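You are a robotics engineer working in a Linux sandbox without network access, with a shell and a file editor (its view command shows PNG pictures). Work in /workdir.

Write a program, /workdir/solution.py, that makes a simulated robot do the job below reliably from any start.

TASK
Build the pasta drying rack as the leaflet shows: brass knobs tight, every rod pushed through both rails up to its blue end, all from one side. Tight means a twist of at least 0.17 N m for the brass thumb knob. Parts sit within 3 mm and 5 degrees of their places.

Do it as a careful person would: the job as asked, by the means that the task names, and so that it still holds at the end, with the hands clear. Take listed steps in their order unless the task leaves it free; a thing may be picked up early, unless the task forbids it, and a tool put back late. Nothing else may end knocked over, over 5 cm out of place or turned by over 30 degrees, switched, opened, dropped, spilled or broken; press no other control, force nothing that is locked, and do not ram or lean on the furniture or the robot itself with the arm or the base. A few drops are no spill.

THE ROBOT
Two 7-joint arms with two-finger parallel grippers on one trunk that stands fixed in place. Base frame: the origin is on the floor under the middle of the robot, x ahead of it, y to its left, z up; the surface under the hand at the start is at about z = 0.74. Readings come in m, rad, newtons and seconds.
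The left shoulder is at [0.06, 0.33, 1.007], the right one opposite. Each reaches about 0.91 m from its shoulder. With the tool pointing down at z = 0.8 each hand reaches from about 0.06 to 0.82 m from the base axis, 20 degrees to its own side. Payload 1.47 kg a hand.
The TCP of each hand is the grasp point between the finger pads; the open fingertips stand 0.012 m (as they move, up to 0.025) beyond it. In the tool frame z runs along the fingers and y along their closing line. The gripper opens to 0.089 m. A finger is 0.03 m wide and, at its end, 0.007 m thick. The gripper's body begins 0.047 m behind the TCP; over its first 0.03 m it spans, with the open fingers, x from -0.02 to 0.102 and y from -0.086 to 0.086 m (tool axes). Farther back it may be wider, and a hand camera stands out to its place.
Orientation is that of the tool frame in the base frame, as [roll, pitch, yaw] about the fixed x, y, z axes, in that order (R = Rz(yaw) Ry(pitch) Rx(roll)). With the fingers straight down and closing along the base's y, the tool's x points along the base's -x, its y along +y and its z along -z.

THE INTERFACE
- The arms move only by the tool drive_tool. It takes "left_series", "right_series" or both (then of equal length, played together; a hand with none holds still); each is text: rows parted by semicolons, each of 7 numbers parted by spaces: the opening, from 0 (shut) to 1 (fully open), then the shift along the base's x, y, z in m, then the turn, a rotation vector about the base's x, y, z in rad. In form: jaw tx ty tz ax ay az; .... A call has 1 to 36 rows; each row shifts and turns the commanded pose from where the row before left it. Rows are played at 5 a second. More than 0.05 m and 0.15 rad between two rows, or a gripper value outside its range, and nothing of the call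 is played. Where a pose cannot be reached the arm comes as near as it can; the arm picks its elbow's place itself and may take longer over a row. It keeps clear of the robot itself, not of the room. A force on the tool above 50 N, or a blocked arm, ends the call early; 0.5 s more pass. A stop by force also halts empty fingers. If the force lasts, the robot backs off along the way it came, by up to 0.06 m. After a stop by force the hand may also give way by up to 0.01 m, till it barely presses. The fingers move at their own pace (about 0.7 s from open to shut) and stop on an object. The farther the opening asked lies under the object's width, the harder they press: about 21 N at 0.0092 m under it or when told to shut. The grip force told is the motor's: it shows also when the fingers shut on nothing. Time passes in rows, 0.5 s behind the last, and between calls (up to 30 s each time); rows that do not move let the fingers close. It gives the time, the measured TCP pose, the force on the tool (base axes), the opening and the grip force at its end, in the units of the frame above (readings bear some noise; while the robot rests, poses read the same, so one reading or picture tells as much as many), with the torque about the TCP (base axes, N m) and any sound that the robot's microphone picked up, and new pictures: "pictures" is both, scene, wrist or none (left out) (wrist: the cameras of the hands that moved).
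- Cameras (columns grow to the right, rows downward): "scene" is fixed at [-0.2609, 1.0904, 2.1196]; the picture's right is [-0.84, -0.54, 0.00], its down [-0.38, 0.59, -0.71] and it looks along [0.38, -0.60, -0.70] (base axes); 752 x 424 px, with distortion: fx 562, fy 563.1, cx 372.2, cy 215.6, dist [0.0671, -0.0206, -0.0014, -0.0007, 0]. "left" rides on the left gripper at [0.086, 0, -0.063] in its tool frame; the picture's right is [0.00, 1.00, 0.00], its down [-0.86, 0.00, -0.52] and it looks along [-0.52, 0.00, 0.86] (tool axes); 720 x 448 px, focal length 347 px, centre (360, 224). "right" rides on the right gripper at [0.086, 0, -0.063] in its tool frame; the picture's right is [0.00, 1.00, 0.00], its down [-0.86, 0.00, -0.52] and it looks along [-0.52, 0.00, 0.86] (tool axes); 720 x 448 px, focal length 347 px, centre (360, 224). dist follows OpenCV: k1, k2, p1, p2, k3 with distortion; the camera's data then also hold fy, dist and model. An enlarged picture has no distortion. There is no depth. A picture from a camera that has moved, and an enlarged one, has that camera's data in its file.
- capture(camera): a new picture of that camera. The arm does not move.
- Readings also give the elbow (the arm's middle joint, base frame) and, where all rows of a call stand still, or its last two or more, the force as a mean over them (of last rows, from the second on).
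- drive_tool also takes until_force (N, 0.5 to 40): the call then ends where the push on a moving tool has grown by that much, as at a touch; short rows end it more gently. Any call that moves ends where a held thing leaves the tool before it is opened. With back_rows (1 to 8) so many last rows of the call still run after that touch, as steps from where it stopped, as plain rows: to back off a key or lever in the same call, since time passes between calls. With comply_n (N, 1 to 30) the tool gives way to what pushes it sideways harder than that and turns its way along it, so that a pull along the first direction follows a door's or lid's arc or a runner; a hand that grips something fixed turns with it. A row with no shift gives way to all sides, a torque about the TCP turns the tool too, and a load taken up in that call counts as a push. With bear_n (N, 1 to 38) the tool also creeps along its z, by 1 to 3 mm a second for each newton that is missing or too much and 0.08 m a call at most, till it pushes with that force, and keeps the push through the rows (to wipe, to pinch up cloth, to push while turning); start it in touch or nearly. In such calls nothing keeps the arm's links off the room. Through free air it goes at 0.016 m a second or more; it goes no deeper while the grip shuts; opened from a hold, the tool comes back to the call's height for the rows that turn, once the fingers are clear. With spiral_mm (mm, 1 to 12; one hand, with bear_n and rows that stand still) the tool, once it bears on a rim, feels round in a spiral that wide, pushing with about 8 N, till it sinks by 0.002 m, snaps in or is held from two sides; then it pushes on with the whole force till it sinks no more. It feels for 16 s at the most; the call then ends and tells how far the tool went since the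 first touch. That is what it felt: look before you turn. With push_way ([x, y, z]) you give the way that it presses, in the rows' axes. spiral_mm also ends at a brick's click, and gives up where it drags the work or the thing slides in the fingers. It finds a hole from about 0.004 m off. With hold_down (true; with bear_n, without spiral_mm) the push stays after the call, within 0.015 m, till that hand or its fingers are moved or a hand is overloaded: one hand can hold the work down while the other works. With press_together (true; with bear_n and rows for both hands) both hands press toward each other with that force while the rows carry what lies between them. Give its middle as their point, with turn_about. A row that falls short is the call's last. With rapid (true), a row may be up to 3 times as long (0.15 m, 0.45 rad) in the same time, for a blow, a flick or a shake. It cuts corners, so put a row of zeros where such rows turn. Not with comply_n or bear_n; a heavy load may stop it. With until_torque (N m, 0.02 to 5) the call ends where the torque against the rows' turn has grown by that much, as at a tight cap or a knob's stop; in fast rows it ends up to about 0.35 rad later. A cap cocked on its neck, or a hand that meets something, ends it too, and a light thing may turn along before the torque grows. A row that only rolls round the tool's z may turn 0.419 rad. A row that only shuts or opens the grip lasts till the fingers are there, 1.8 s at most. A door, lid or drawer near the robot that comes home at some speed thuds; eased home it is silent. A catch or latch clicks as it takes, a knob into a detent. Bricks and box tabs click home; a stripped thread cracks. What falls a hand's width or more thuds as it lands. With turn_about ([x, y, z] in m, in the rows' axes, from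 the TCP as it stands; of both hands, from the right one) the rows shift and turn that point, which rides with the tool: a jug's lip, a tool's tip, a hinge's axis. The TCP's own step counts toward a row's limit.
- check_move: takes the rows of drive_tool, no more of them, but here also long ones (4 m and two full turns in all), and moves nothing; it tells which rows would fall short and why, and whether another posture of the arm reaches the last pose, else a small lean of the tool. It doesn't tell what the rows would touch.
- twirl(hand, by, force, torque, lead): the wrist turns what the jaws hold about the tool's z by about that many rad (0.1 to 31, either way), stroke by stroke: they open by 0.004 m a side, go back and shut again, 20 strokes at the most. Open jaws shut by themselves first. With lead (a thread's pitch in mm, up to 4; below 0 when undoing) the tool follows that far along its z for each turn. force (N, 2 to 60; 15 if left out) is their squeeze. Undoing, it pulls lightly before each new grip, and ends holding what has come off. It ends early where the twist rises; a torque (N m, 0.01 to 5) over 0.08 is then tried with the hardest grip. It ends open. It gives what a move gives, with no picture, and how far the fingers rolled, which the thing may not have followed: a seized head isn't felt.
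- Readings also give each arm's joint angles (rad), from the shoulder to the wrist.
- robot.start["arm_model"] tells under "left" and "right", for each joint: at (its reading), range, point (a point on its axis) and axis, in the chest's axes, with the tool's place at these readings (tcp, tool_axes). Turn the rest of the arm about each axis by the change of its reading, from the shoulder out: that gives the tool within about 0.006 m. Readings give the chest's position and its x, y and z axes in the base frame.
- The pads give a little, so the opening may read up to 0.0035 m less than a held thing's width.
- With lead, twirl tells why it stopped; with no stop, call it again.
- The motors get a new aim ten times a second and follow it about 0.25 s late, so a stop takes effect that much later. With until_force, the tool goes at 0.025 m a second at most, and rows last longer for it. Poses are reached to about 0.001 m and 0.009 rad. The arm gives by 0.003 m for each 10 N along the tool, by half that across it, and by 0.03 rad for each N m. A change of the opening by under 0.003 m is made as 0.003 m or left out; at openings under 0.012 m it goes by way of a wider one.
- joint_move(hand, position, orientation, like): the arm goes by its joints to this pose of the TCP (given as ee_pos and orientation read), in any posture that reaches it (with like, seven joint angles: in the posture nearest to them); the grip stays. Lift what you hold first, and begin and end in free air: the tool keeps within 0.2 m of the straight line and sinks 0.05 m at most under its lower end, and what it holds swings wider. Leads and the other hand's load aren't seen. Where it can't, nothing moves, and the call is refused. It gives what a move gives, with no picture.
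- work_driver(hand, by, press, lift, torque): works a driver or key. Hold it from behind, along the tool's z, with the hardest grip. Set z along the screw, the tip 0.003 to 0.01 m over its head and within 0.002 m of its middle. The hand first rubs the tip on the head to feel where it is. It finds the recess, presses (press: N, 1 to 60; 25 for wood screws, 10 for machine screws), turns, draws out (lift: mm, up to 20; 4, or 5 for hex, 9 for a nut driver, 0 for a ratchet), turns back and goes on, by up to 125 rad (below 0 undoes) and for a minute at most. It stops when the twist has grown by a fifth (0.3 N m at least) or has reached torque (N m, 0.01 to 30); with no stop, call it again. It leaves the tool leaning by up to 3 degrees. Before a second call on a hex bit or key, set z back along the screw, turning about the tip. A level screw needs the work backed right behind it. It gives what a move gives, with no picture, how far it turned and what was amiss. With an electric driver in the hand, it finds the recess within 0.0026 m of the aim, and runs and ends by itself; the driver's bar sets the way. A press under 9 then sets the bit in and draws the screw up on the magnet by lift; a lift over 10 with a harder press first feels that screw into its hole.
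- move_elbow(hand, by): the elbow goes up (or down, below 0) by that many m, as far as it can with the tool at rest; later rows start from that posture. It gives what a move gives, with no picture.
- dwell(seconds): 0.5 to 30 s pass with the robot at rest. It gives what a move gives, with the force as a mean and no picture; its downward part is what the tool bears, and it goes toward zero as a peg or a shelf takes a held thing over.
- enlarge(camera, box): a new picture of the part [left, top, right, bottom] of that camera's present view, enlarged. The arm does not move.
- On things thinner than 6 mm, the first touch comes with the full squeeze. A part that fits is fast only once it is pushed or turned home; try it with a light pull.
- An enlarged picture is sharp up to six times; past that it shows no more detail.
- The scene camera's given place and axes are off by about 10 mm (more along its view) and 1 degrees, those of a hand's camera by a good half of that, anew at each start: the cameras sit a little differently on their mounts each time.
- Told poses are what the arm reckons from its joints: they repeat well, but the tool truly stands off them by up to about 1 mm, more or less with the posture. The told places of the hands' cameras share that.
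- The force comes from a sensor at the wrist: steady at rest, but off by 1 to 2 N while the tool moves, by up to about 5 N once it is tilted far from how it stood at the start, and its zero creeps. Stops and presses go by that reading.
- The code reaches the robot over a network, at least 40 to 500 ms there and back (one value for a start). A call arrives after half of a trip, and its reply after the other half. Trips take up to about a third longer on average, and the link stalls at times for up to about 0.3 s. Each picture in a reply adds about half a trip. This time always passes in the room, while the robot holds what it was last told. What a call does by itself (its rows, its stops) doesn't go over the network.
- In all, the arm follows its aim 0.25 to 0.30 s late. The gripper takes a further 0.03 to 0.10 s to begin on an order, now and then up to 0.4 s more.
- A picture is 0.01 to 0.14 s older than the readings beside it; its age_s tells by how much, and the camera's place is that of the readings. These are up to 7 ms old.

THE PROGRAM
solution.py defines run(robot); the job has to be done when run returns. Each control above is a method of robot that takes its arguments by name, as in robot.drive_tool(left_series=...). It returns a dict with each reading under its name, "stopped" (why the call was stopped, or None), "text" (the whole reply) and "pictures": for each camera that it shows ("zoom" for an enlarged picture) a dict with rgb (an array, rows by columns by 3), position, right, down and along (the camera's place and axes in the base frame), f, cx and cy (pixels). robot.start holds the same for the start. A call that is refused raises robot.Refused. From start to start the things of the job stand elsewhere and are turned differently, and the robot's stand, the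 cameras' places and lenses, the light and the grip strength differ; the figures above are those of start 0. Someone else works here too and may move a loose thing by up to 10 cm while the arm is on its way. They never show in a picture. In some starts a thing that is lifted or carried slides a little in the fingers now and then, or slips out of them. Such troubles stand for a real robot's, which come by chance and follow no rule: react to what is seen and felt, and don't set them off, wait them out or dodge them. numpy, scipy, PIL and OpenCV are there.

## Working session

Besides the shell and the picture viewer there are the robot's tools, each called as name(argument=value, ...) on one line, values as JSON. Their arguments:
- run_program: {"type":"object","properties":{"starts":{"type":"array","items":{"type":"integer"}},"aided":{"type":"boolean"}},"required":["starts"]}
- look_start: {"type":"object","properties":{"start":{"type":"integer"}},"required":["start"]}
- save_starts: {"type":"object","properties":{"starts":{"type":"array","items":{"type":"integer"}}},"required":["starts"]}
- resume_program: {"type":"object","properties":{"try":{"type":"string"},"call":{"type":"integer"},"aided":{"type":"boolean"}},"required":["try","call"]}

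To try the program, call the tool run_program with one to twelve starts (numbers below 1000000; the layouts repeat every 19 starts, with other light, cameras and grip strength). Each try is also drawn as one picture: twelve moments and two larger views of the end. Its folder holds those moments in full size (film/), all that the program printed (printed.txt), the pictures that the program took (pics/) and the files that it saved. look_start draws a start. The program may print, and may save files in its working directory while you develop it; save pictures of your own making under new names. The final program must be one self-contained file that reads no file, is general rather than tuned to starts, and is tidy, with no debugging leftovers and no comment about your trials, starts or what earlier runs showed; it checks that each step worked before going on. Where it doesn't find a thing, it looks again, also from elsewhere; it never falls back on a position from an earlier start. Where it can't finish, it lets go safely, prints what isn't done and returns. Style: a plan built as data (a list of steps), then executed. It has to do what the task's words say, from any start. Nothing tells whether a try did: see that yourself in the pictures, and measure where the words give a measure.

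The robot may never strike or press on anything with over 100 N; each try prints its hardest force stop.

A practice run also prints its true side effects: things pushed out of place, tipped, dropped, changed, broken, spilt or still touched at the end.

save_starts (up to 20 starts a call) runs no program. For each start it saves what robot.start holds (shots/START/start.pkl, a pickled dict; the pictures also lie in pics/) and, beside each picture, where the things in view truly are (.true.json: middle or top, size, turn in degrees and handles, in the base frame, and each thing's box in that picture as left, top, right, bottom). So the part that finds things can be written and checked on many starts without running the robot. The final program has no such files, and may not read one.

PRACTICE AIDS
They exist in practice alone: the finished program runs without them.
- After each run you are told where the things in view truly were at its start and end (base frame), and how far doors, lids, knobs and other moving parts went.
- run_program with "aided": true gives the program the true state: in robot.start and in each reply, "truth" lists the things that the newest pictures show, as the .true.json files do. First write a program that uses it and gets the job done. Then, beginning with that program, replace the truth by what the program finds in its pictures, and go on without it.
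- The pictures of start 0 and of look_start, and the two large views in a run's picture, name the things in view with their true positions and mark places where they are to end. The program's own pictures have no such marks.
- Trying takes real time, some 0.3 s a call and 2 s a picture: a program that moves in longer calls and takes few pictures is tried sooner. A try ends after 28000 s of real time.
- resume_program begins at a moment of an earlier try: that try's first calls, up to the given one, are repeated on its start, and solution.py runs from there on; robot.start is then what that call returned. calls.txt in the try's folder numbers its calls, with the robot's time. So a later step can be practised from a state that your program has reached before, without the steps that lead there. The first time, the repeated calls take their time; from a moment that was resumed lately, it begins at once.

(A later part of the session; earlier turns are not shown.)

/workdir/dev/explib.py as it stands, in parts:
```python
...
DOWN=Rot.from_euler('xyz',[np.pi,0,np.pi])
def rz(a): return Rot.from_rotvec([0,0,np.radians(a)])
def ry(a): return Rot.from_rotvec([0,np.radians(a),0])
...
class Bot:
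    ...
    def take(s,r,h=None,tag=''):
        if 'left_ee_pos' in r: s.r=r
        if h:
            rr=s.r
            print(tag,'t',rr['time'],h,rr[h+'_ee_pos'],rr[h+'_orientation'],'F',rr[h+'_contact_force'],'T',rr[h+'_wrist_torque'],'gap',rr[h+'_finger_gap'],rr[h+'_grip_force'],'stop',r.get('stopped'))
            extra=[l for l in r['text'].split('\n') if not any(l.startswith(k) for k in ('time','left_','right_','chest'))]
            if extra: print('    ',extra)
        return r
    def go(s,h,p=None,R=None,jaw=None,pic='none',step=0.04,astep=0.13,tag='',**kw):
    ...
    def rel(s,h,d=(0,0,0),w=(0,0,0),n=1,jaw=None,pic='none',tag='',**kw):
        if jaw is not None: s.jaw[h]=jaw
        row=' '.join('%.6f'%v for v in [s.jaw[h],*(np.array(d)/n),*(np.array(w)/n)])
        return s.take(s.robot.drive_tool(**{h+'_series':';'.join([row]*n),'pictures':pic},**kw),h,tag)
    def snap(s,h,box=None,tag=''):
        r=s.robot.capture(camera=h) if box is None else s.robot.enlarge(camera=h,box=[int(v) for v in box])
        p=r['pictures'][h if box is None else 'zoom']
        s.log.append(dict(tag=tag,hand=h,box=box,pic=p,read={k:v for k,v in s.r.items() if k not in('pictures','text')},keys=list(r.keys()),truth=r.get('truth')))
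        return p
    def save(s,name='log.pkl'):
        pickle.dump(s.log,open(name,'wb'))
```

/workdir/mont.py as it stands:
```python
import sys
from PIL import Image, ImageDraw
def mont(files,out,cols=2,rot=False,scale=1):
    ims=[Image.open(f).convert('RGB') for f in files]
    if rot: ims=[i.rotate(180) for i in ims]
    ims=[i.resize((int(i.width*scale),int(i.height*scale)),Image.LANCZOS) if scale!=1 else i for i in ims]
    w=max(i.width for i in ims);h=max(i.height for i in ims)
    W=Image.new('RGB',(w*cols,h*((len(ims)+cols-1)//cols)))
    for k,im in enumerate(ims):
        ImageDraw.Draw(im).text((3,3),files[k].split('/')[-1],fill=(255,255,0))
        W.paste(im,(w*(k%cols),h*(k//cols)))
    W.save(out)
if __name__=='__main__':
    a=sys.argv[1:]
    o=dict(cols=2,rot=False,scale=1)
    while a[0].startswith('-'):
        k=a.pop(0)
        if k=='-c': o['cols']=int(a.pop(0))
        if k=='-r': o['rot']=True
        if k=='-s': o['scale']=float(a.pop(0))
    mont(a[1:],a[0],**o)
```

View /workdir/pics/m2.png

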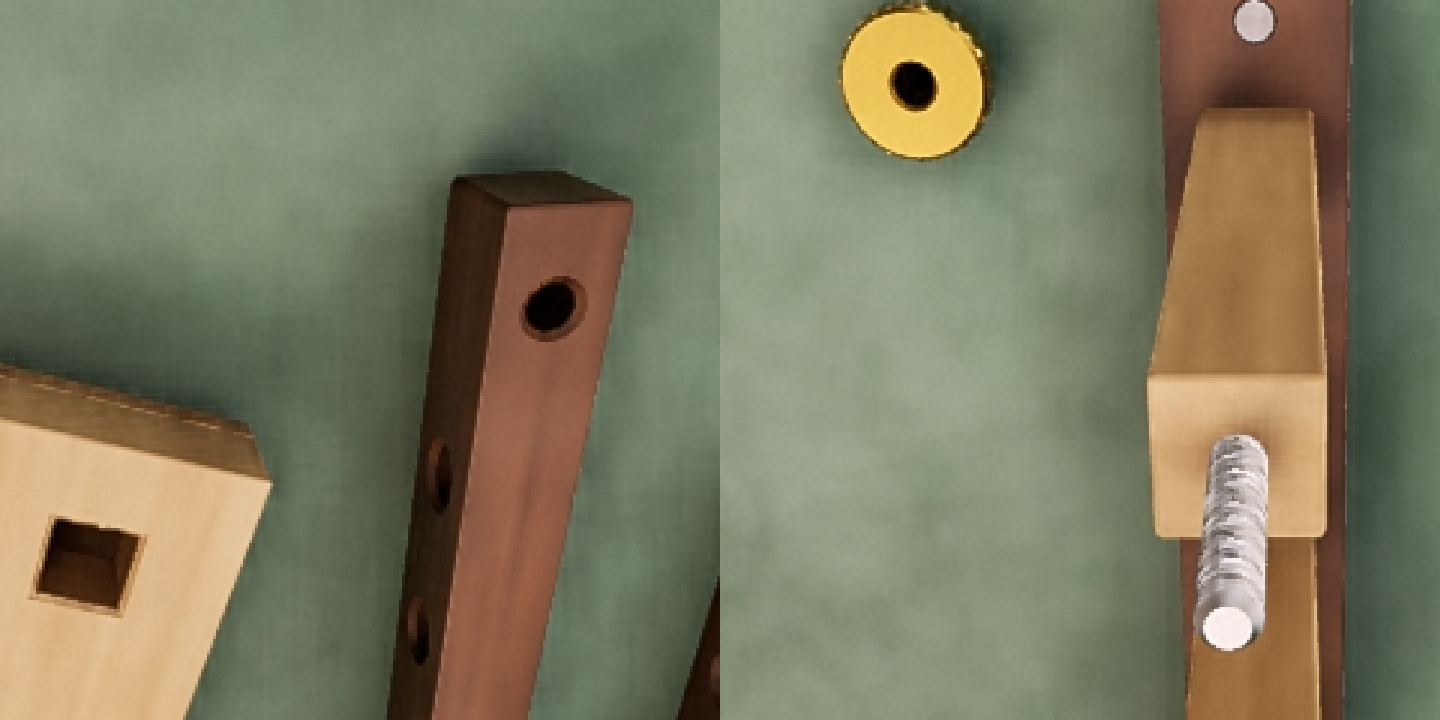

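View /workdir/pics/m.png

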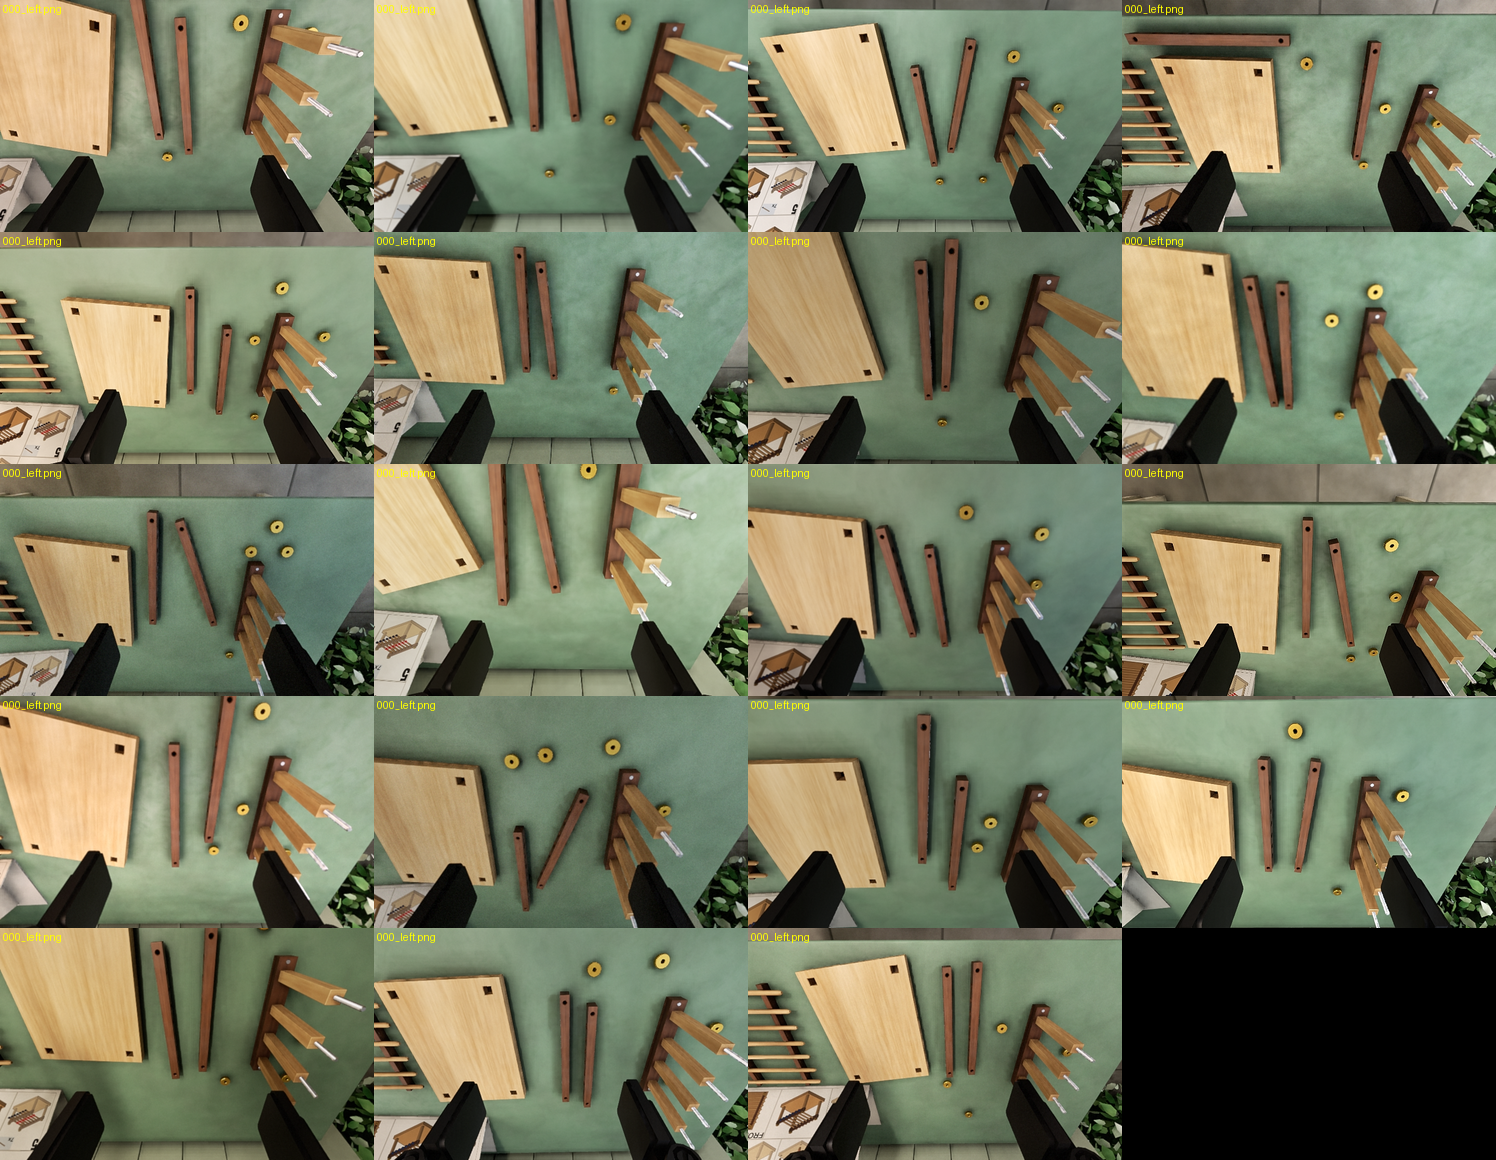

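```bash
cd /workdir; cat > dev/v0.py <<'E'
import numpy as np, cv2, pickle
from scipy.spatial.transform import Rotation as Rot
from scipy.optimize import least_squares
from scipy.ndimage import map_coordinates, gaussian_filter1d
np.set_printoptions(precision=4,suppress=True,linewidth=200)
def T(R=np.eye(3),p=(0,0,0)):
    M=np.eye(4);M[:3,:3]=R;M[:3,3]=p;return M
def se3(v): return T(Rot.from_rotvec(v[3:6]).as_matrix(),v[:3])
def ap(M,P): return np.asarray(P)@M[:3,:3].T+M[:3,3]
a=np.radians(31.2)
MOUNT=T(np.array([[0,1,0],[-np.cos(a),0,-np.sin(a)],[-np.sin(a),0,np.cos(a)]]).T,[0.086,0,-0.063])
class View:
    def __init__(s,e,mode='mix'):
        p=e['pic'];h=e['hand'];r=e['read']
        s.rgb=p['rgb'];s.f,s.cx,s.cy=p['f'],p['cx'],p['cy']
        C=Rot.from_matrix(np.array([p['right'],p['down'],p['along']]).T).as_matrix()
        told=T(C,p['position'])@np.linalg.inv(MOUNT)
        if mode=='cam': s.tool=told
        elif mode=='mix': s.tool=T(told[:3,:3],r[h+'_ee_pos'])
        else: s.tool=T(Rot.from_euler('xyz',r[h+'_orientation']).as_matrix(),r[h+'_ee_pos'])
        s.img=s.rgb.astype(np.float32)
    def cam(s,X): return s.tool@X
    def proj(s,P,X,fs=1,c=(0,0)):
        Q=ap(np.linalg.inv(s.cam(X)),P)
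        return Q[...,:2]/Q[...,2:]*s.f*fs+[s.cx-0.5+c[0],s.cy-0.5+c[1]]
    def ray(s,uv,X):
        M=s.cam(X); d=np.r_[(np.array(uv)-[s.cx-.5,s.cy-.5])/s.f,1]; return M[:3,3],M[:3,:3]@d
    def plane(s,uv,X,z):
        o,d=s.ray(uv,X); return o+d*(z-o[2])/d[2]
def seek(view,uv,n,reach):
    k=np.arange(-reach,reach+.01,.5)
    t=np.stack([-n[:,1],n[:,0]],1)
    prof=0
    for o in (-1.5,0,1.5):
        xy=uv[:,None]+n[:,None]*k[None,:,None]+o*t[:,None]
        prof=prof+cv2.remap(view.img,xy[...,0].astype('f4'),xy[...,1].astype('f4'),cv2.INTER_LINEAR,borderMode=cv2.BORDER_REPLICATE)/3
    g=np.linalg.norm(gaussian_filter1d(prof,1.5,axis=1,order=1),axis=2)
    i=np.clip(g.argmax(1),1,len(k)-2);r=np.arange(len(uv))
    a,b,c=g[r,i-1],g[r,i],g[r,i+1]
    off=k[i]+.5*np.clip(.5*(a-c)/(a-2*b+c-1e-9),-1,1)
    H,W=view.img.shape[:2]
    ok=(uv[:,0]>3)&(uv[:,0]<W-4)&(uv[:,1]>3)&(uv[:,1]<H-4)&(b>3)&(prof.max(2).min(1)>25)
    return off,ok
E
cat > dev/cal0.py <<'E'
import sys; sys.path.insert(0,'dev')
from v0 import *
L=pickle.load(open('runs/003_start0/log.pkl','rb'))
def rect(a,b,n=30):
    P=[];D=[]
    s=np.linspace(-.93,.93,n)
    for sg in(1,-1):
        P+=[(a*u,sg*b,0) for u in s];D+=[(1,0,0)]*n
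        P+=[(sg*a,b*u,0) for u in s];D+=[(0,1,0)]*n
    return np.array(P),np.array(D,float)
for mode in ('cam','mix','tcp'):
  for free_f in (0,1):
    V=[View(e,mode) for e in L[:9]+L[11:]]
    x=np.r_[np.zeros(6),0.504,-0.007,0.768,np.radians(-14),0,0,0]
    def model(x):
        P,D=rect(.15,.11);B=se3(np.r_[x[6:9],0,0,x[9]]);return ap(B,P),D@B[:3,:3].T
    for reach in (14,10,6,4,3,3):
        X=MOUNT@se3(x[:6]);P,D=model(x);obs=[]
        for v in V:
            uv=v.proj(P,X,1+x[10],x[11:13]);t=v.proj(P+D*1e-3,X,1+x[10],x[11:13])-uv;t/=np.linalg.norm(t,axis=1)[:,None];n=np.stack([t[:,1],-t[:,0]],1)
            off,ok=seek(v,uv,n,reach);obs.append((uv+n*off[:,None],n,ok))
        def res(x,split=False):
            X=MOUNT@se3(x[:6]);P,D=model(x)
            r=[((v.proj(P,X,1+x[10],x[11:13])-q)*n).sum(1)[ok] for v,(q,n,ok) in zip(V,obs)]
            return r if split else np.concatenate(r+[x[10:13]*(1e-3 if free_f else 1e5)])
        x=least_squares(res,x,loss='cauchy',f_scale=reach/5,x_scale='jac').x
    print(mode,free_f,'cam mm',x[:3]*1e3,'deg',np.degrees(x[3:6]),'base',x[6:9],np.degrees(x[9]),x[10:], 'med',np.array([np.median(abs(r)) for r in res(x,True)]).round(2))
E
python3 dev/cal0.py
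```

```text
cam 0 cam mm [4.4    2.5192 4.4173] deg [-0.1655  0.7113 -0.033 ] base [ 0.5063 -0.0052  0.7679] -13.77852237333013 [-0. -0.  0.] med [0.09 0.22 0.39 0.21 0.17 0.12 0.24 0.29 0.18 0.13]
cam 1 cam mm [4.3863 2.6721 4.9999] deg [-0.2082  0.6498 -0.0271] base [ 0.5063 -0.0053  0.7681] -13.790817888980259 [-0.0028 -0.4358  0.3815] med [0.08 0.17 0.42 0.2  0.14 0.14 0.2  0.23 0.2  0.12]
mix 0 cam mm [5.652  2.4267 4.0669] deg [-0.1737  0.4677  0.1291] base [ 0.5051 -0.0066  0.7683] -14.021837080620749 [-0.  0.  0.] med [0.08 0.12 0.09 0.3  0.24 0.11 0.14 0.07 0.17 0.54]
mix 1 cam mm [5.7903 2.4763 3.3951] deg [-0.3564  0.4993  0.134 ] base [ 0.5051 -0.0066  0.7681] -14.034200191671735 [0.0016 0.3614 1.3309] med [0.09 0.1  0.11 0.32 0.24 0.12 0.15 0.08 0.17 0.49]
tcp 0 cam mm [6.7392 1.4262 4.2277] deg [-0.2776  0.2251  0.4014] base [ 0.5046 -0.0069  0.7679] -14.356647762821337 [ 0. -0.  0.] med [0.09 0.14 0.15 0.26 0.16 0.11 0.13 0.07 0.13 0.81]
tcp 1 cam mm [6.7787 1.333  3.0542] deg [-0.5053  0.2134  0.4285] base [ 0.5046 -0.0069  0.7676] -14.389565189174313 [0.0033 0.0019 1.5125] med [0.08 0.12 0.17 0.29 0.2  0.11 0.1  0.08 0.12 0.61]
```

```bash
cd /workdir; cat >> dev/explib.py <<'E'
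    def look(s,h,p=None,R=None,tag='',box=None,jaw=None):
        if p is not None or R is not None: s.go(h,p,R,jaw=jaw)
        r=s.rel(h,n=4,pic='wrist',tag='look '+tag)
        s.log.append(dict(tag=tag,hand=h,box=None,pic=r['pictures'][h],read={k:v for k,v in s.r.items() if k not in('pictures','text')},truth=r.get('truth')))
        if box is not None: s.snap(h,box,tag+'z')
def campose(target,dist,yaw=0,tilt=0,view=(-0.45,0,0.89)):
    R=rz(yaw)*ry(-tilt)*DOWN
    v=np.array(view)/np.linalg.norm(view)
    return np.array(target)-dist*R.apply(v)-R.apply([0.086,0,-0.063]),R
E
cat > dev/e2.py <<'E'
def run(robot):
    b=Bot(robot)
    b.go('right',[0.40,-0.40,1.05],DOWN)
    b.go('left',[0.45,0.2,1.05],DOWN,tag='settle')
    for i in range(4): b.take(robot.dwell(seconds=0.5),'left','dwell')
    for i in range(3): b.rel('left',n=2,tag='zero')
    for i in range(4): b.rel('left',[0.0005,0,0],tag='small')
    for i in range(3): b.rel('left',w=[0.003,0,0],tag='smallrot')
    c=np.array([0.504,-0.007,0.768])
    for yaw,tilt,dist in [(0,-5,0.38),(0,20,0.38),(90,-10,0.38),(180,-10,0.38),(90,15,0.34),(-20,0,0.34)]:
        b.look('left',*campose(c,dist,yaw,tilt,(-0.33,0,0.94)),tag='cal')
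    b.go('left',[0.35,0.2,1.0],DOWN)
    # leg from the front
    b.look('left',*campose([0.408,0.395,0.89],0.17,0,0),tag='leg',box=[240,80,480,280])
    b.look('left',*campose([0.408,0.395,0.86],0.2,0,40),tag='leg',box=[180,40,540,330])
    b.go('left',[0.33,0.25,1.0],DOWN)
    b.look('left',*campose([0.348,0.365,0.75],0.14,0,0),tag='knob',box=[290,140,430,260])
    b.look('left',*campose([0.348,0.365,0.75],0.19,0,30),tag='knob',box=[300,150,420,250])
    b.go('left',[0.33,0.2,1.0],DOWN)
    b.look('left',*campose([0.487,0.182,0.755],0.25,90,15),tag='rail',box=[100,120,360,280])
    b.look('left',*campose([0.487,0.182,0.755],0.28,90,-20),tag='rail',box=[100,120,360,280])
    b.go('left',[0.40,0.25,1.05],DOWN)
    b.look('right',*campose([0.40,-0.287,0.76],0.2,0,-10),tag='rod',box=[120,120,360,280])
    b.snap('right',[360,120,600,280],'rodz')
    # take a leg
    b.go('left',[0.408,0.395,0.98],DOWN,jaw=0.5)
    b.go('left',[0.408,0.395,0.888],DOWN,step=0.02)
    b.look('left',tag='pregrip')
    b.rel('left',jaw=0,tag='grip')
    b.look('left',tag='grip')
    b.rel('left',[0,0,0.01],n=3,tag='lift')
    b.rel('left',[0,0,0.15],n=6,tag='lift')
    b.look('left',[0.45,0.1,1.0],DOWN,tag='held',box=[260,130,460,400])
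    b.look('right',*campose([0.45,0.1,0.88],0.22,90,45),tag='heldside',box=[240,120,480,320])
    b.save()
E
cat dev/explib.py dev/e2.py > solution.py
```

```text
(no output)
```

run_program(starts=[0], aided=true)

```text
start 0: the program ran to its end; ended at 95 s after 67 calls; force stops 0; side effects: pasta leg0 is still touched; picture: runs/004_start0/film.png
truly, at the start (base frame, m): pasta rack base middle [0.504, -0.007, 0.754], turned -104.0 degrees; rack leg middle [0.408, 0.395, 0.836], turned -90.0 degrees; rack leg middle [0.468, 0.395, 0.836], turned -90.0 degrees; rack leg middle [0.528, 0.395, 0.836], turned -90.0 degrees; rack leg middle [0.588, 0.395, 0.836], turned -90.0 degrees; rack rail middle [0.487, 0.182, 0.753], turned -87.0 degrees; rack rail middle [0.532, 0.248, 0.753], turned -87.0 degrees; drying rod middle [0.344, -0.287, 0.759], turned 180.0 degrees; drying rod middle [0.386, -0.287, 0.759], turned 180.0 degrees; drying rod middle [0.426, -0.287, 0.759], turned 0.0 degrees; drying rod middle [0.47, -0.287, 0.759], turned 180.0 degrees; drying rod middle [0.51, -0.287, 0.759], turned 0.0 degrees; drying rod middle [0.554, -0.287, 0.759], turned 180.0 degrees; drying rod middle [0.596, -0.287, 0.759], turned 180.0 degrees; brass thumb knob middle [0.416, 0.459, 0.747], turned -19.0 degrees; brass thumb knob middle [0.348, 0.365, 0.747], turned -41.0 degrees
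truly, at the end (base frame, m): pasta rack base middle [0.504, -0.007, 0.754], turned -104.0 degrees; rack leg middle [0.449, 0.101, 0.947], turned -90.0 degrees; rack leg middle [0.468, 0.395, 0.836], turned -90.0 degrees; rack leg middle [0.528, 0.395, 0.836], turned -90.0 degrees; rack leg middle [0.588, 0.395, 0.836], turned -90.0 degrees; rack rail middle [0.487, 0.182, 0.753], turned -87.0 degrees; rack rail middle [0.532, 0.248, 0.753], turned -87.0 degrees; drying rod middle [0.344, -0.287, 0.759], turned 180.0 degrees; drying rod middle [0.386, -0.287, 0.759], turned 180.0 degrees; drying rod middle [0.426, -0.287, 0.759], turned 0.0 degrees; drying rod middle [0.47, -0.287, 0.759], turned 180.0 degrees; drying rod middle [0.51, -0.287, 0.759], turned 0.0 degrees; drying rod middle [0.554, -0.287, 0.759], turned 180.0 degrees; drying rod middle [0.596, -0.287, 0.759], turned 180.0 degrees; brass thumb knob middle [0.416, 0.459, 0.747], turned -19.0 degrees; brass thumb knob middle [0.348, 0.365, 0.747], turned -41.0 degrees
one
     ["right joints allow a turn about the tool's z of: [5.934, -0.873]"]
 t 77.5 left [0.407, 0.3955, 0.9794] [3.14, -0.002, 3.14] F [-0.2, -0.6, 0.0] T [0.1, -0.04, 0.0] gap 0.0445 0.0 stop None
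     ["left joints allow a turn about the tool's z of: [0.698, -6.283]"]
 t 79.1 left [0.4084, 0.3947, 0.8885] [-3.141, 0.005, 3.14] F [0.0, -0.1, -0.3] T [0.01, -0.01, 0.0] gap 0.0445 0.0 stop None
     ["left joints allow a turn about the tool's z of: [0.524, -6.283]"]
look pregrip t 80.5 left [0.4085, 0.3944, 0.8888] [-3.141, 0.007, 3.14] F [-0.2, -0.1, -0.1] T [0.02, -0.02, 0.0] gap 0.0445 0.0 stop None
     ["left joints allow a turn about the tool's z of: [0.524, -6.283]"]
grip t 81.7 left [0.4084, 0.3944, 0.8888] [-3.141, 0.007, 3.14] F [-0.3, -0.2, 0.1] T [0.01, -0.01, 0.0] gap 0.0179 21.6 stop None
     ["left joints allow a turn about the tool's z of: [0.524, -6.283]"]
look grip t 83.1 left [0.4084, 0.3944, 0.8888] [-3.141, 0.007, 3.14] F [-0.2, -0.1, 0.0] T [0.0, 0.0, -0.01] gap 0.0179 20.6 stop None
     ["left joints allow a turn about the tool's z of: [0.524, -6.283]"]
lift t 84.3 left [0.4085, 0.3941, 0.898] [-3.141, 0.007, 3.14] F [-0.1, -0.1, -0.7] T [0.01, -0.02, -0.01] gap 0.0179 21.0 stop None
     ["left joints allow a turn about the tool's z of: [0.524, -6.283]"]
lift t 86.1 left [0.4086, 0.3937, 1.0485] [-3.141, 0.007, 3.14] F [-0.2, -0.1, -0.5] T [0.02, -0.05, 0.0] gap 0.0179 20.3 stop None
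     ["left joints allow a turn about the tool's z of: [1.047, -6.283]"]
 t 88.6 left [0.4502, 0.1002, 0.9998] [-3.141, -0.004, -3.142] F [-0.2, -0.1, -0.7] T [0.03, -0.04, 0.0] gap 0.0179 20.7 stop None
     ["left joints allow a turn about the tool's z of: [0.524, -5.585]"]
look held t 90.0 left [0.4501, 0.1007, 0.9996] [-3.141, -0.004, -3.142] F [-0.1, -0.3, -0.4] T [0.04, -0.03, 0.0] gap 0.0179 20.6 stop None
     ["left joints allow a turn about the tool's z of: [0.524, -5.585]"]
 t 93.2 right [0.4442, -0.0511, 0.9506] [3.002, 0.639, -1.915] F [-0.6, -0.8, -0.2] T [0.15, -0.09, -0.06] gap 0.0889 0.1 stop None
     ['right hand out of reach, approached as far as the arm can: row 12 (row 12: joint 2, 7 at its end (1 is at the shoulder); short by 0.007 m and 0.052 rad)', "right joints allow a turn about the tool's z of: [6.109, 0.0]"]
look heldside t 94.6 right [0.4432, -0.0515, 0.9505] [3.004, 0.639, -1.913] F [-0.2, -0.7, -0.2] T [0.12, -0.04, -0.01] gap 0.0889 0.2 stop None
     ["right joints allow a turn about the tool's z of: [6.109, 0.0]"]
```

```bash
cd /workdir; d=$(ls -d runs/* | tail -1); echo $d; grep -v "joints allow" $d/printed.txt | cut -c1-200; ls $d/pics/*.png
```

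```text
runs/004_start0
 t 2.0 right [0.4002, -0.4, 1.0498] [3.138, 0.0, -3.14] F [-0.3, -0.2, -0.3] T [0.04, -0.04, 0.0] gap 0.0889 0.2 stop None
settle t 3.0 left [0.4501, 0.1997, 1.0497] [-3.141, 0.0, -3.14] F [0.4, 0.1, 0.0] T [-0.01, 0.05, 0.0] gap 0.0889 0.0 stop None
dwell t 4.0 left [0.4501, 0.1997, 1.0494] [-3.141, 0.0, -3.141] F [0.2, -0.1, 0.0] T [0.01, 0.03, 0.0] gap 0.0889 0.0 stop None
dwell t 5.1 left [0.4501, 0.1997, 1.0494] [-3.141, 0.0, -3.141] F [0.1, -0.1, -0.1] T [0.01, 0.02, 0.0] gap 0.0889 0.1 stop None
dwell t 6.1 left [0.4501, 0.1998, 1.0494] [-3.141, 0.0, -3.141] F [0.3, -0.1, 0.0] T [0.01, 0.05, 0.0] gap 0.0889 0.0 stop None
dwell t 7.2 left [0.4501, 0.1998, 1.0494] [-3.141, 0.0, -3.141] F [0.1, -0.1, -0.1] T [0.01, 0.02, 0.0] gap 0.0889 0.0 stop None
zero t 8.2 left [0.4501, 0.1997, 1.0494] [-3.141, 0.0, -3.141] F [0.1, -0.1, 0.0] T [0.01, 0.03, 0.0] gap 0.0889 0.1 stop None
zero t 9.2 left [0.4501, 0.1997, 1.0494] [-3.141, 0.0, -3.141] F [0.1, -0.1, 0.0] T [0.01, 0.02, 0.0] gap 0.0889 0.0 stop None
zero t 10.1 left [0.4501, 0.1998, 1.0494] [-3.141, 0.0, -3.141] F [0.2, -0.1, 0.0] T [0.02, 0.03, 0.0] gap 0.0889 0.1 stop None
small t 10.9 left [0.4501, 0.1998, 1.0494] [-3.141, 0.0, -3.141] F [0.2, 0.0, 0.0] T [0.0, 0.04, 0.0] gap 0.0889 0.1 stop None
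small t 11.7 left [0.4511, 0.2001, 1.0492] [-3.141, 0.0, -3.141] F [0.0, -0.2, -0.1] T [0.04, 0.0, 0.0] gap 0.0889 0.1 stop None
small t 12.5 left [0.451, 0.2001, 1.0492] [-3.141, 0.0, -3.141] F [-0.1, 0.0, -0.1] T [0.01, -0.01, 0.0] gap 0.0889 0.0 stop None
small t 13.2 left [0.4521, 0.1999, 1.0494] [-3.141, 0.0, -3.141] F [0.2, -0.1, 0.0] T [0.02, 0.03, 0.0] gap 0.0889 0.0 stop None
smallrot t 14.0 left [0.4521, 0.1999, 1.0494] [-3.141, 0.0, -3.141] F [0.1, -0.1, 0.0] T [0.01, 0.02, -0.01] gap 0.0889 0.0 stop None
smallrot t 14.8 left [0.4521, 0.1999, 1.0494] [-3.141, 0.0, -3.141] F [0.0, -0.1, -0.1] T [0.02, 0.0, 0.0] gap 0.0889 0.0 stop None
smallrot t 15.6 left [0.4521, 0.1997, 1.0494] [3.13, 0.003, -3.141] F [0.0, -0.2, -0.1] T [0.04, 0.0, 0.0] gap 0.0889 0.0 stop None
 t 18.1 left [0.4901, -0.006, 1.0672] [-3.14, -0.091, -3.14] F [-0.1, -0.2, -0.1] T [0.03, -0.02, -0.01] gap 0.0889 0.1 stop None
look cal t 20.3 left [0.4893, -0.0077, 1.0659] [-3.14, -0.091, -3.14] F [-0.2, -0.1, 0.2] T [0.02, -0.05, 0.0] gap 0.0889 0.1 stop None
 t 21.7 left [0.3654, -0.0062, 1.033] [-3.136, 0.354, 3.14] F [-0.2, 0.4, -0.3] T [-0.05, -0.04, -0.01] gap 0.0889 0.0 stop None
look cal t 23.1 left [0.3661, -0.0064, 1.0326] [-3.138, 0.35, 3.138] F [0.2, 0.4, -0.4] T [-0.05, 0.03, 0.0] gap 0.0889 0.1 stop None
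 t 26.3 left [0.5037, 0.0053, 1.0666] [3.131, -0.173, -1.567] F [0.0, -0.1, -0.2] T [0.01, 0.0, -0.01] gap 0.0889 0.0 stop None
look cal t 27.7 left [0.5034, 0.0055, 1.0666] [3.133, -0.173, -1.571] F [-0.2, 0.0, -0.1] T [0.0, -0.01, 0.0] gap 0.0889 0.0 stop None
 t 30.9 left [0.4923, -0.0079, 1.0663] [-3.14, -0.18, 0.0] F [-0.1, -0.1, -0.1] T [0.02, 0.0, 0.01] gap 0.0889 0.0 stop None
look cal t 32.3 left [0.4923, -0.0078, 1.0661] [-3.14, -0.18, -0.002] F [0.0, 0.0, -0.1] T [0.01, 0.0, 0.01] gap 0.0889 0.1 stop None
 t 35.7 left [0.5038, -0.0987, 1.0105] [3.142, 0.265, -1.565] F [0.3, -0.5, -0.2] T [0.09, 0.01, 0.0] gap 0.0889 0.0 stop None
look cal t 37.1 left [0.5035, -0.0987, 1.0107] [-3.141, 0.265, -1.564] F [0.3, -0.6, -0.3] T [0.1, 0.01, 0.0] gap 0.0889 0.1 stop None
 t 40.9 left [0.4799, 0.002, 1.0254] [-3.137, -0.002, 2.791] F [0.0, -0.4, 0.0] T [0.05, 0.0, 0.0] gap 0.0889 0.0 stop None
look cal t 42.3 left [0.4799, 0.0018, 1.0253] [-3.136, -0.002, 2.793] F [-0.1, -0.3, 0.0] T [0.05, -0.01, 0.0] gap 0.0889 0.1 stop None
 t 44.2 left [0.3499, 0.2001, 1.0] [3.138, 0.004, 3.136] F [0.1, 0.0, -0.2] T [-0.01, 0.01, -0.01] gap 0.0889 0.0 stop None
 t 46.0 left [0.4174, 0.3952, 0.9791] [-3.14, -0.002, 3.141] F [0.2, -0.2, -0.6] T [0.04, 0.02, 0.0] gap 0.0889 0.0 stop None
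look leg t 47.4 left [0.4172, 0.395, 0.9793] [-3.142, 0.0, 3.141] F [0.1, -0.3, -0.2] T [0.04, 0.01, 0.0] gap 0.0889 0.0 stop None
 t 49.5 left [0.3313, 0.3946, 0.9456] [-3.138, 0.702, -3.138] F [0.2, 0.3, -0.1] T [-0.05, 0.03, 0.01] gap 0.0889 0.0 stop None
look leg t 50.9 left [0.3314, 0.3948, 0.9455] [-3.138, 0.698, -3.136] F [0.1, 0.4, -0.3] T [-0.05, 0.01, -0.01] gap 0.0889 0.1 stop None
 t 52.8 left [0.329, 0.2499, 1.0003] [3.138, -0.002, -3.142] F [0.0, -0.1, -0.2] T [0.01, -0.01, -0.01] gap 0.0889 0.1 stop None
 t 54.8 left [0.3711, 0.3655, 0.8115] [-3.136, 0.002, -3.142] F [0.1, -0.2, 0.2] T [0.03, 0.02, 0.0] gap 0.0889 0.0 stop None
look knob t 56.1 left [0.3714, 0.3654, 0.8118] [-3.136, 0.003, 3.14] F [0.2, -0.4, 0.0] T [0.06, 0.03, 0.0] gap 0.0889 0.0 stop None
 t 57.6 left [0.3189, 0.365, 0.8329] [-3.14, 0.358, 3.14] F [0.0, 0.1, -0.2] T [-0.01, 0.01, 0.01] gap 0.0889 0.0 stop None
look knob t 59.0 left [0.319, 0.365, 0.8329] [-3.138, 0.354, 3.14] F [0.0, 0.1, -0.2] T [-0.01, 0.01, 0.01] gap 0.0889 0.1 stop None
 t 61.1 left [0.3295, 0.1999, 1.0004] [3.141, 0.007, 3.14] F [-0.1, 0.1, -0.3] T [-0.01, -0.01, 0.0] gap 0.0889 0.0 stop None
 t 64.5 left [0.4869, 0.1145, 0.9024] [3.136, 0.262, -1.569] F [-0.1, -0.4, -0.2] T [0.07, -0.04, -0.01] gap 0.0889 0.0 stop None
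look rail t 65.9 left [0.4869, 0.1145, 0.9027] [3.136, 0.26, -1.571] F [-0.1, -0.4, -0.3] T [0.07, -0.04, -0.01] gap 0.0889 0.1 stop None
 t 67.7 left [0.4873, 0.2076, 0.9444] [-3.14, -0.351, -1.568] F [-0.3, 0.6, -0.5] T [-0.12, -0.01, 0.01] gap 0.0889 0.0 stop None
look rail t 69.1 left [0.4873, 0.2075, 0.9445] [-3.14, -0.351, -1.568] F [-0.6, 0.4, 0.0] T [-0.06, -0.05, 0.03] gap 0.0889 0.0 stop None
 t 72.4 left [0.4002, 0.2508, 1.0497] [-3.142, 0.0, 3.14] F [-0.1, -0.2, -0.2] T [0.03, -0.01, -0.01] gap 0.0889 0.0 stop None
 t 74.3 right [0.4161, -0.2869, 0.874] [-3.14, -0.178, -3.141] F [0.2, -0.2, -0.1] T [0.04, 0.01, -0.01] gap 0.0889 0.0 stop None
look rod t 75.7 right [0.4162, -0.2871, 0.8743] [-3.141, -0.176, -3.141] F [0.4, -0.4, 0.0] T [0.07, 0.05, -0.01] gap 0.0889 0.1 stop None
 t 77.5 left [0.407, 0.3955, 0.9794] [3.14, -0.002, 3.14] F [-0.2, -0.6, 0.0] T [0.1, -0.04, 0.0] gap 0.0445 0.0 stop None
 t 79.1 left [0.4084, 0.3947, 0.8885] [-3.141, 0.005, 3.14] F [0.0, -0.1, -0.3] T [0.01, -0.01, 0.0] gap 0.0445 0.0 stop None
look pregrip t 80.5 left [0.4085, 0.3944, 0.8888] [-3.141, 0.007, 3.14] F [-0.2, -0.1, -0.1] T [0.02, -0.02, 0.0] gap 0.0445 0.0 stop None
grip t 81.7 left [0.4084, 0.3944, 0.8888] [-3.141, 0.007, 3.14] F [-0.3, -0.2, 0.1] T [0.01, -0.01, 0.0] gap 0.0179 21.6 stop None
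look grip t 83.1 left [0.4084, 0.3944, 0.8888] [-3.141, 0.007, 3.14] F [-0.2, -0.1, 0.0] T [0.0, 0.0, -0.01] gap 0.0179 20.6 stop None
lift t 84.3 left [0.4085, 0.3941, 0.898] [-3.141, 0.007, 3.14] F [-0.1, -0.1, -0.7] T [0.01, -0.02, -0.01] gap 0.0179 21.0 stop None
lift t 86.1 left [0.4086, 0.3937, 1.0485] [-3.141, 0.007, 3.14] F [-0.2, -0.1, -0.5] T [0.02, -0.05, 0.0] gap 0.0179 20.3 stop None
 t 88.6 left [0.4502, 0.1002, 0.9998] [-3.141, -0.004, -3.142] F [-0.2, -0.1, -0.7] T [0.03, -0.04, 0.0] gap 0.0179 20.7 stop None
look held t 90.0 left [0.4501, 0.1007, 0.9996] [-3.141, -0.004, -3.142] F [-0.1, -0.3, -0.4] T [0.04, -0.03, 0.0] gap 0.0179 20.6 stop None
 t 93.2 right [0.4442, -0.0511, 0.9506] [3.002, 0.639, -1.915] F [-0.6, -0.8, -0.2] T [0.15, -0.09, -0.06] gap 0.0889 0.1 stop None
look heldside t 94.6 right [0.4432, -0.0515, 0.9505] [3.004, 0.639, -1.913] F [-0.2, -0.7, -0.2] T [0.12, -0.04, -0.01] gap 0.0889 0.2 stop None
runs/004_start0/pics/000_left.png
runs/004_start0/pics/000_right.png
runs/004_start0/pics/000_scene.png
runs/004_start0/pics/021_left.png
runs/004_start0/pics/024_left.png
runs/004_start0/pics/026_left.png
runs/004_start0/pics/029_left.png
runs/004_start0/pics/032_left.png
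runs/004_start0/pics/035_left.png
runs/004_start0/pics/039_left.png
runs/004_start0/pics/040_zoom.png
runs/004_start0/pics/042_left.png
runs/004_start0/pics/043_zoom.png
runs/004_start0/pics/047_left.png
runs/004_start0/pics/048_zoom.png
runs/004_start0/pics/050_left.png
runs/004_start0/pics/052_zoom.png
runs/004_start0/pics/056_left.png
runs/004_start0/pics/057_zoom.png
runs/004_start0/pics/059_left.png
runs/004_start0/pics/060_zoom.png
runs/004_start0/pics/064_right.png
runs/004_start0/pics/065_zoom.png
runs/004_start0/pics/066_zoom.png
runs/004_start0/pics/070_left.png
runs/004_start0/pics/072_left.png
runs/004_start0/pics/078_left.png
runs/004_start0/pics/079_zoom.png
runs/004_start0/pics/081_right.png
runs/004_start0/pics/083_zoom.png
```

```bash
cd /workdir/runs/004_start0/pics; python3 ../../../mont.py -c 2 /workdir/pics/m.png 040_zoom.png 043_zoom.png 048_zoom.png 052_zoom.png 057_zoom.png 060_zoom.png;  python3 ../../../mont.py -c 2 /workdir/pics/m2.png 065_zoom.png 066_zoom.png 072_left.png 078_left.png 081_right.png 083_zoom.png; ls -la --time-style=full-iso /workdir/runs/004_start0 | head
```

```text
total 27300
drwxr-xr-x 4 agent agent     4096 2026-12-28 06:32:19.437343129 +0000 .
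drwxr-xr-x 5 agent agent     4096 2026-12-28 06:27:57.565354890 +0000 ..
-rw-r--r-- 1 agent agent     1340 1970-01-01 00:00:00.000000000 +0000 calls.txt
drwxr-xr-x 2 agent agent     4096 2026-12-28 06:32:19.429343130 +0000 film
-rw-r--r-- 1 agent agent  1685469 1970-01-01 00:00:00.000000000 +0000 film.png
-rw-r--r-- 1 agent agent 26223010 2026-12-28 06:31:38.117344985 +0000 log.pkl
drwxr-xr-x 2 agent agent     4096 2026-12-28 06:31:38.068693722 +0000 pics
-rw-r--r-- 1 agent agent    11607 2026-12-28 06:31:36.305345066 +0000 printed.txt
-rw-r--r-- 1 agent agent     4784 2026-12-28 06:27:57.573127112 +0000 solution.py
```

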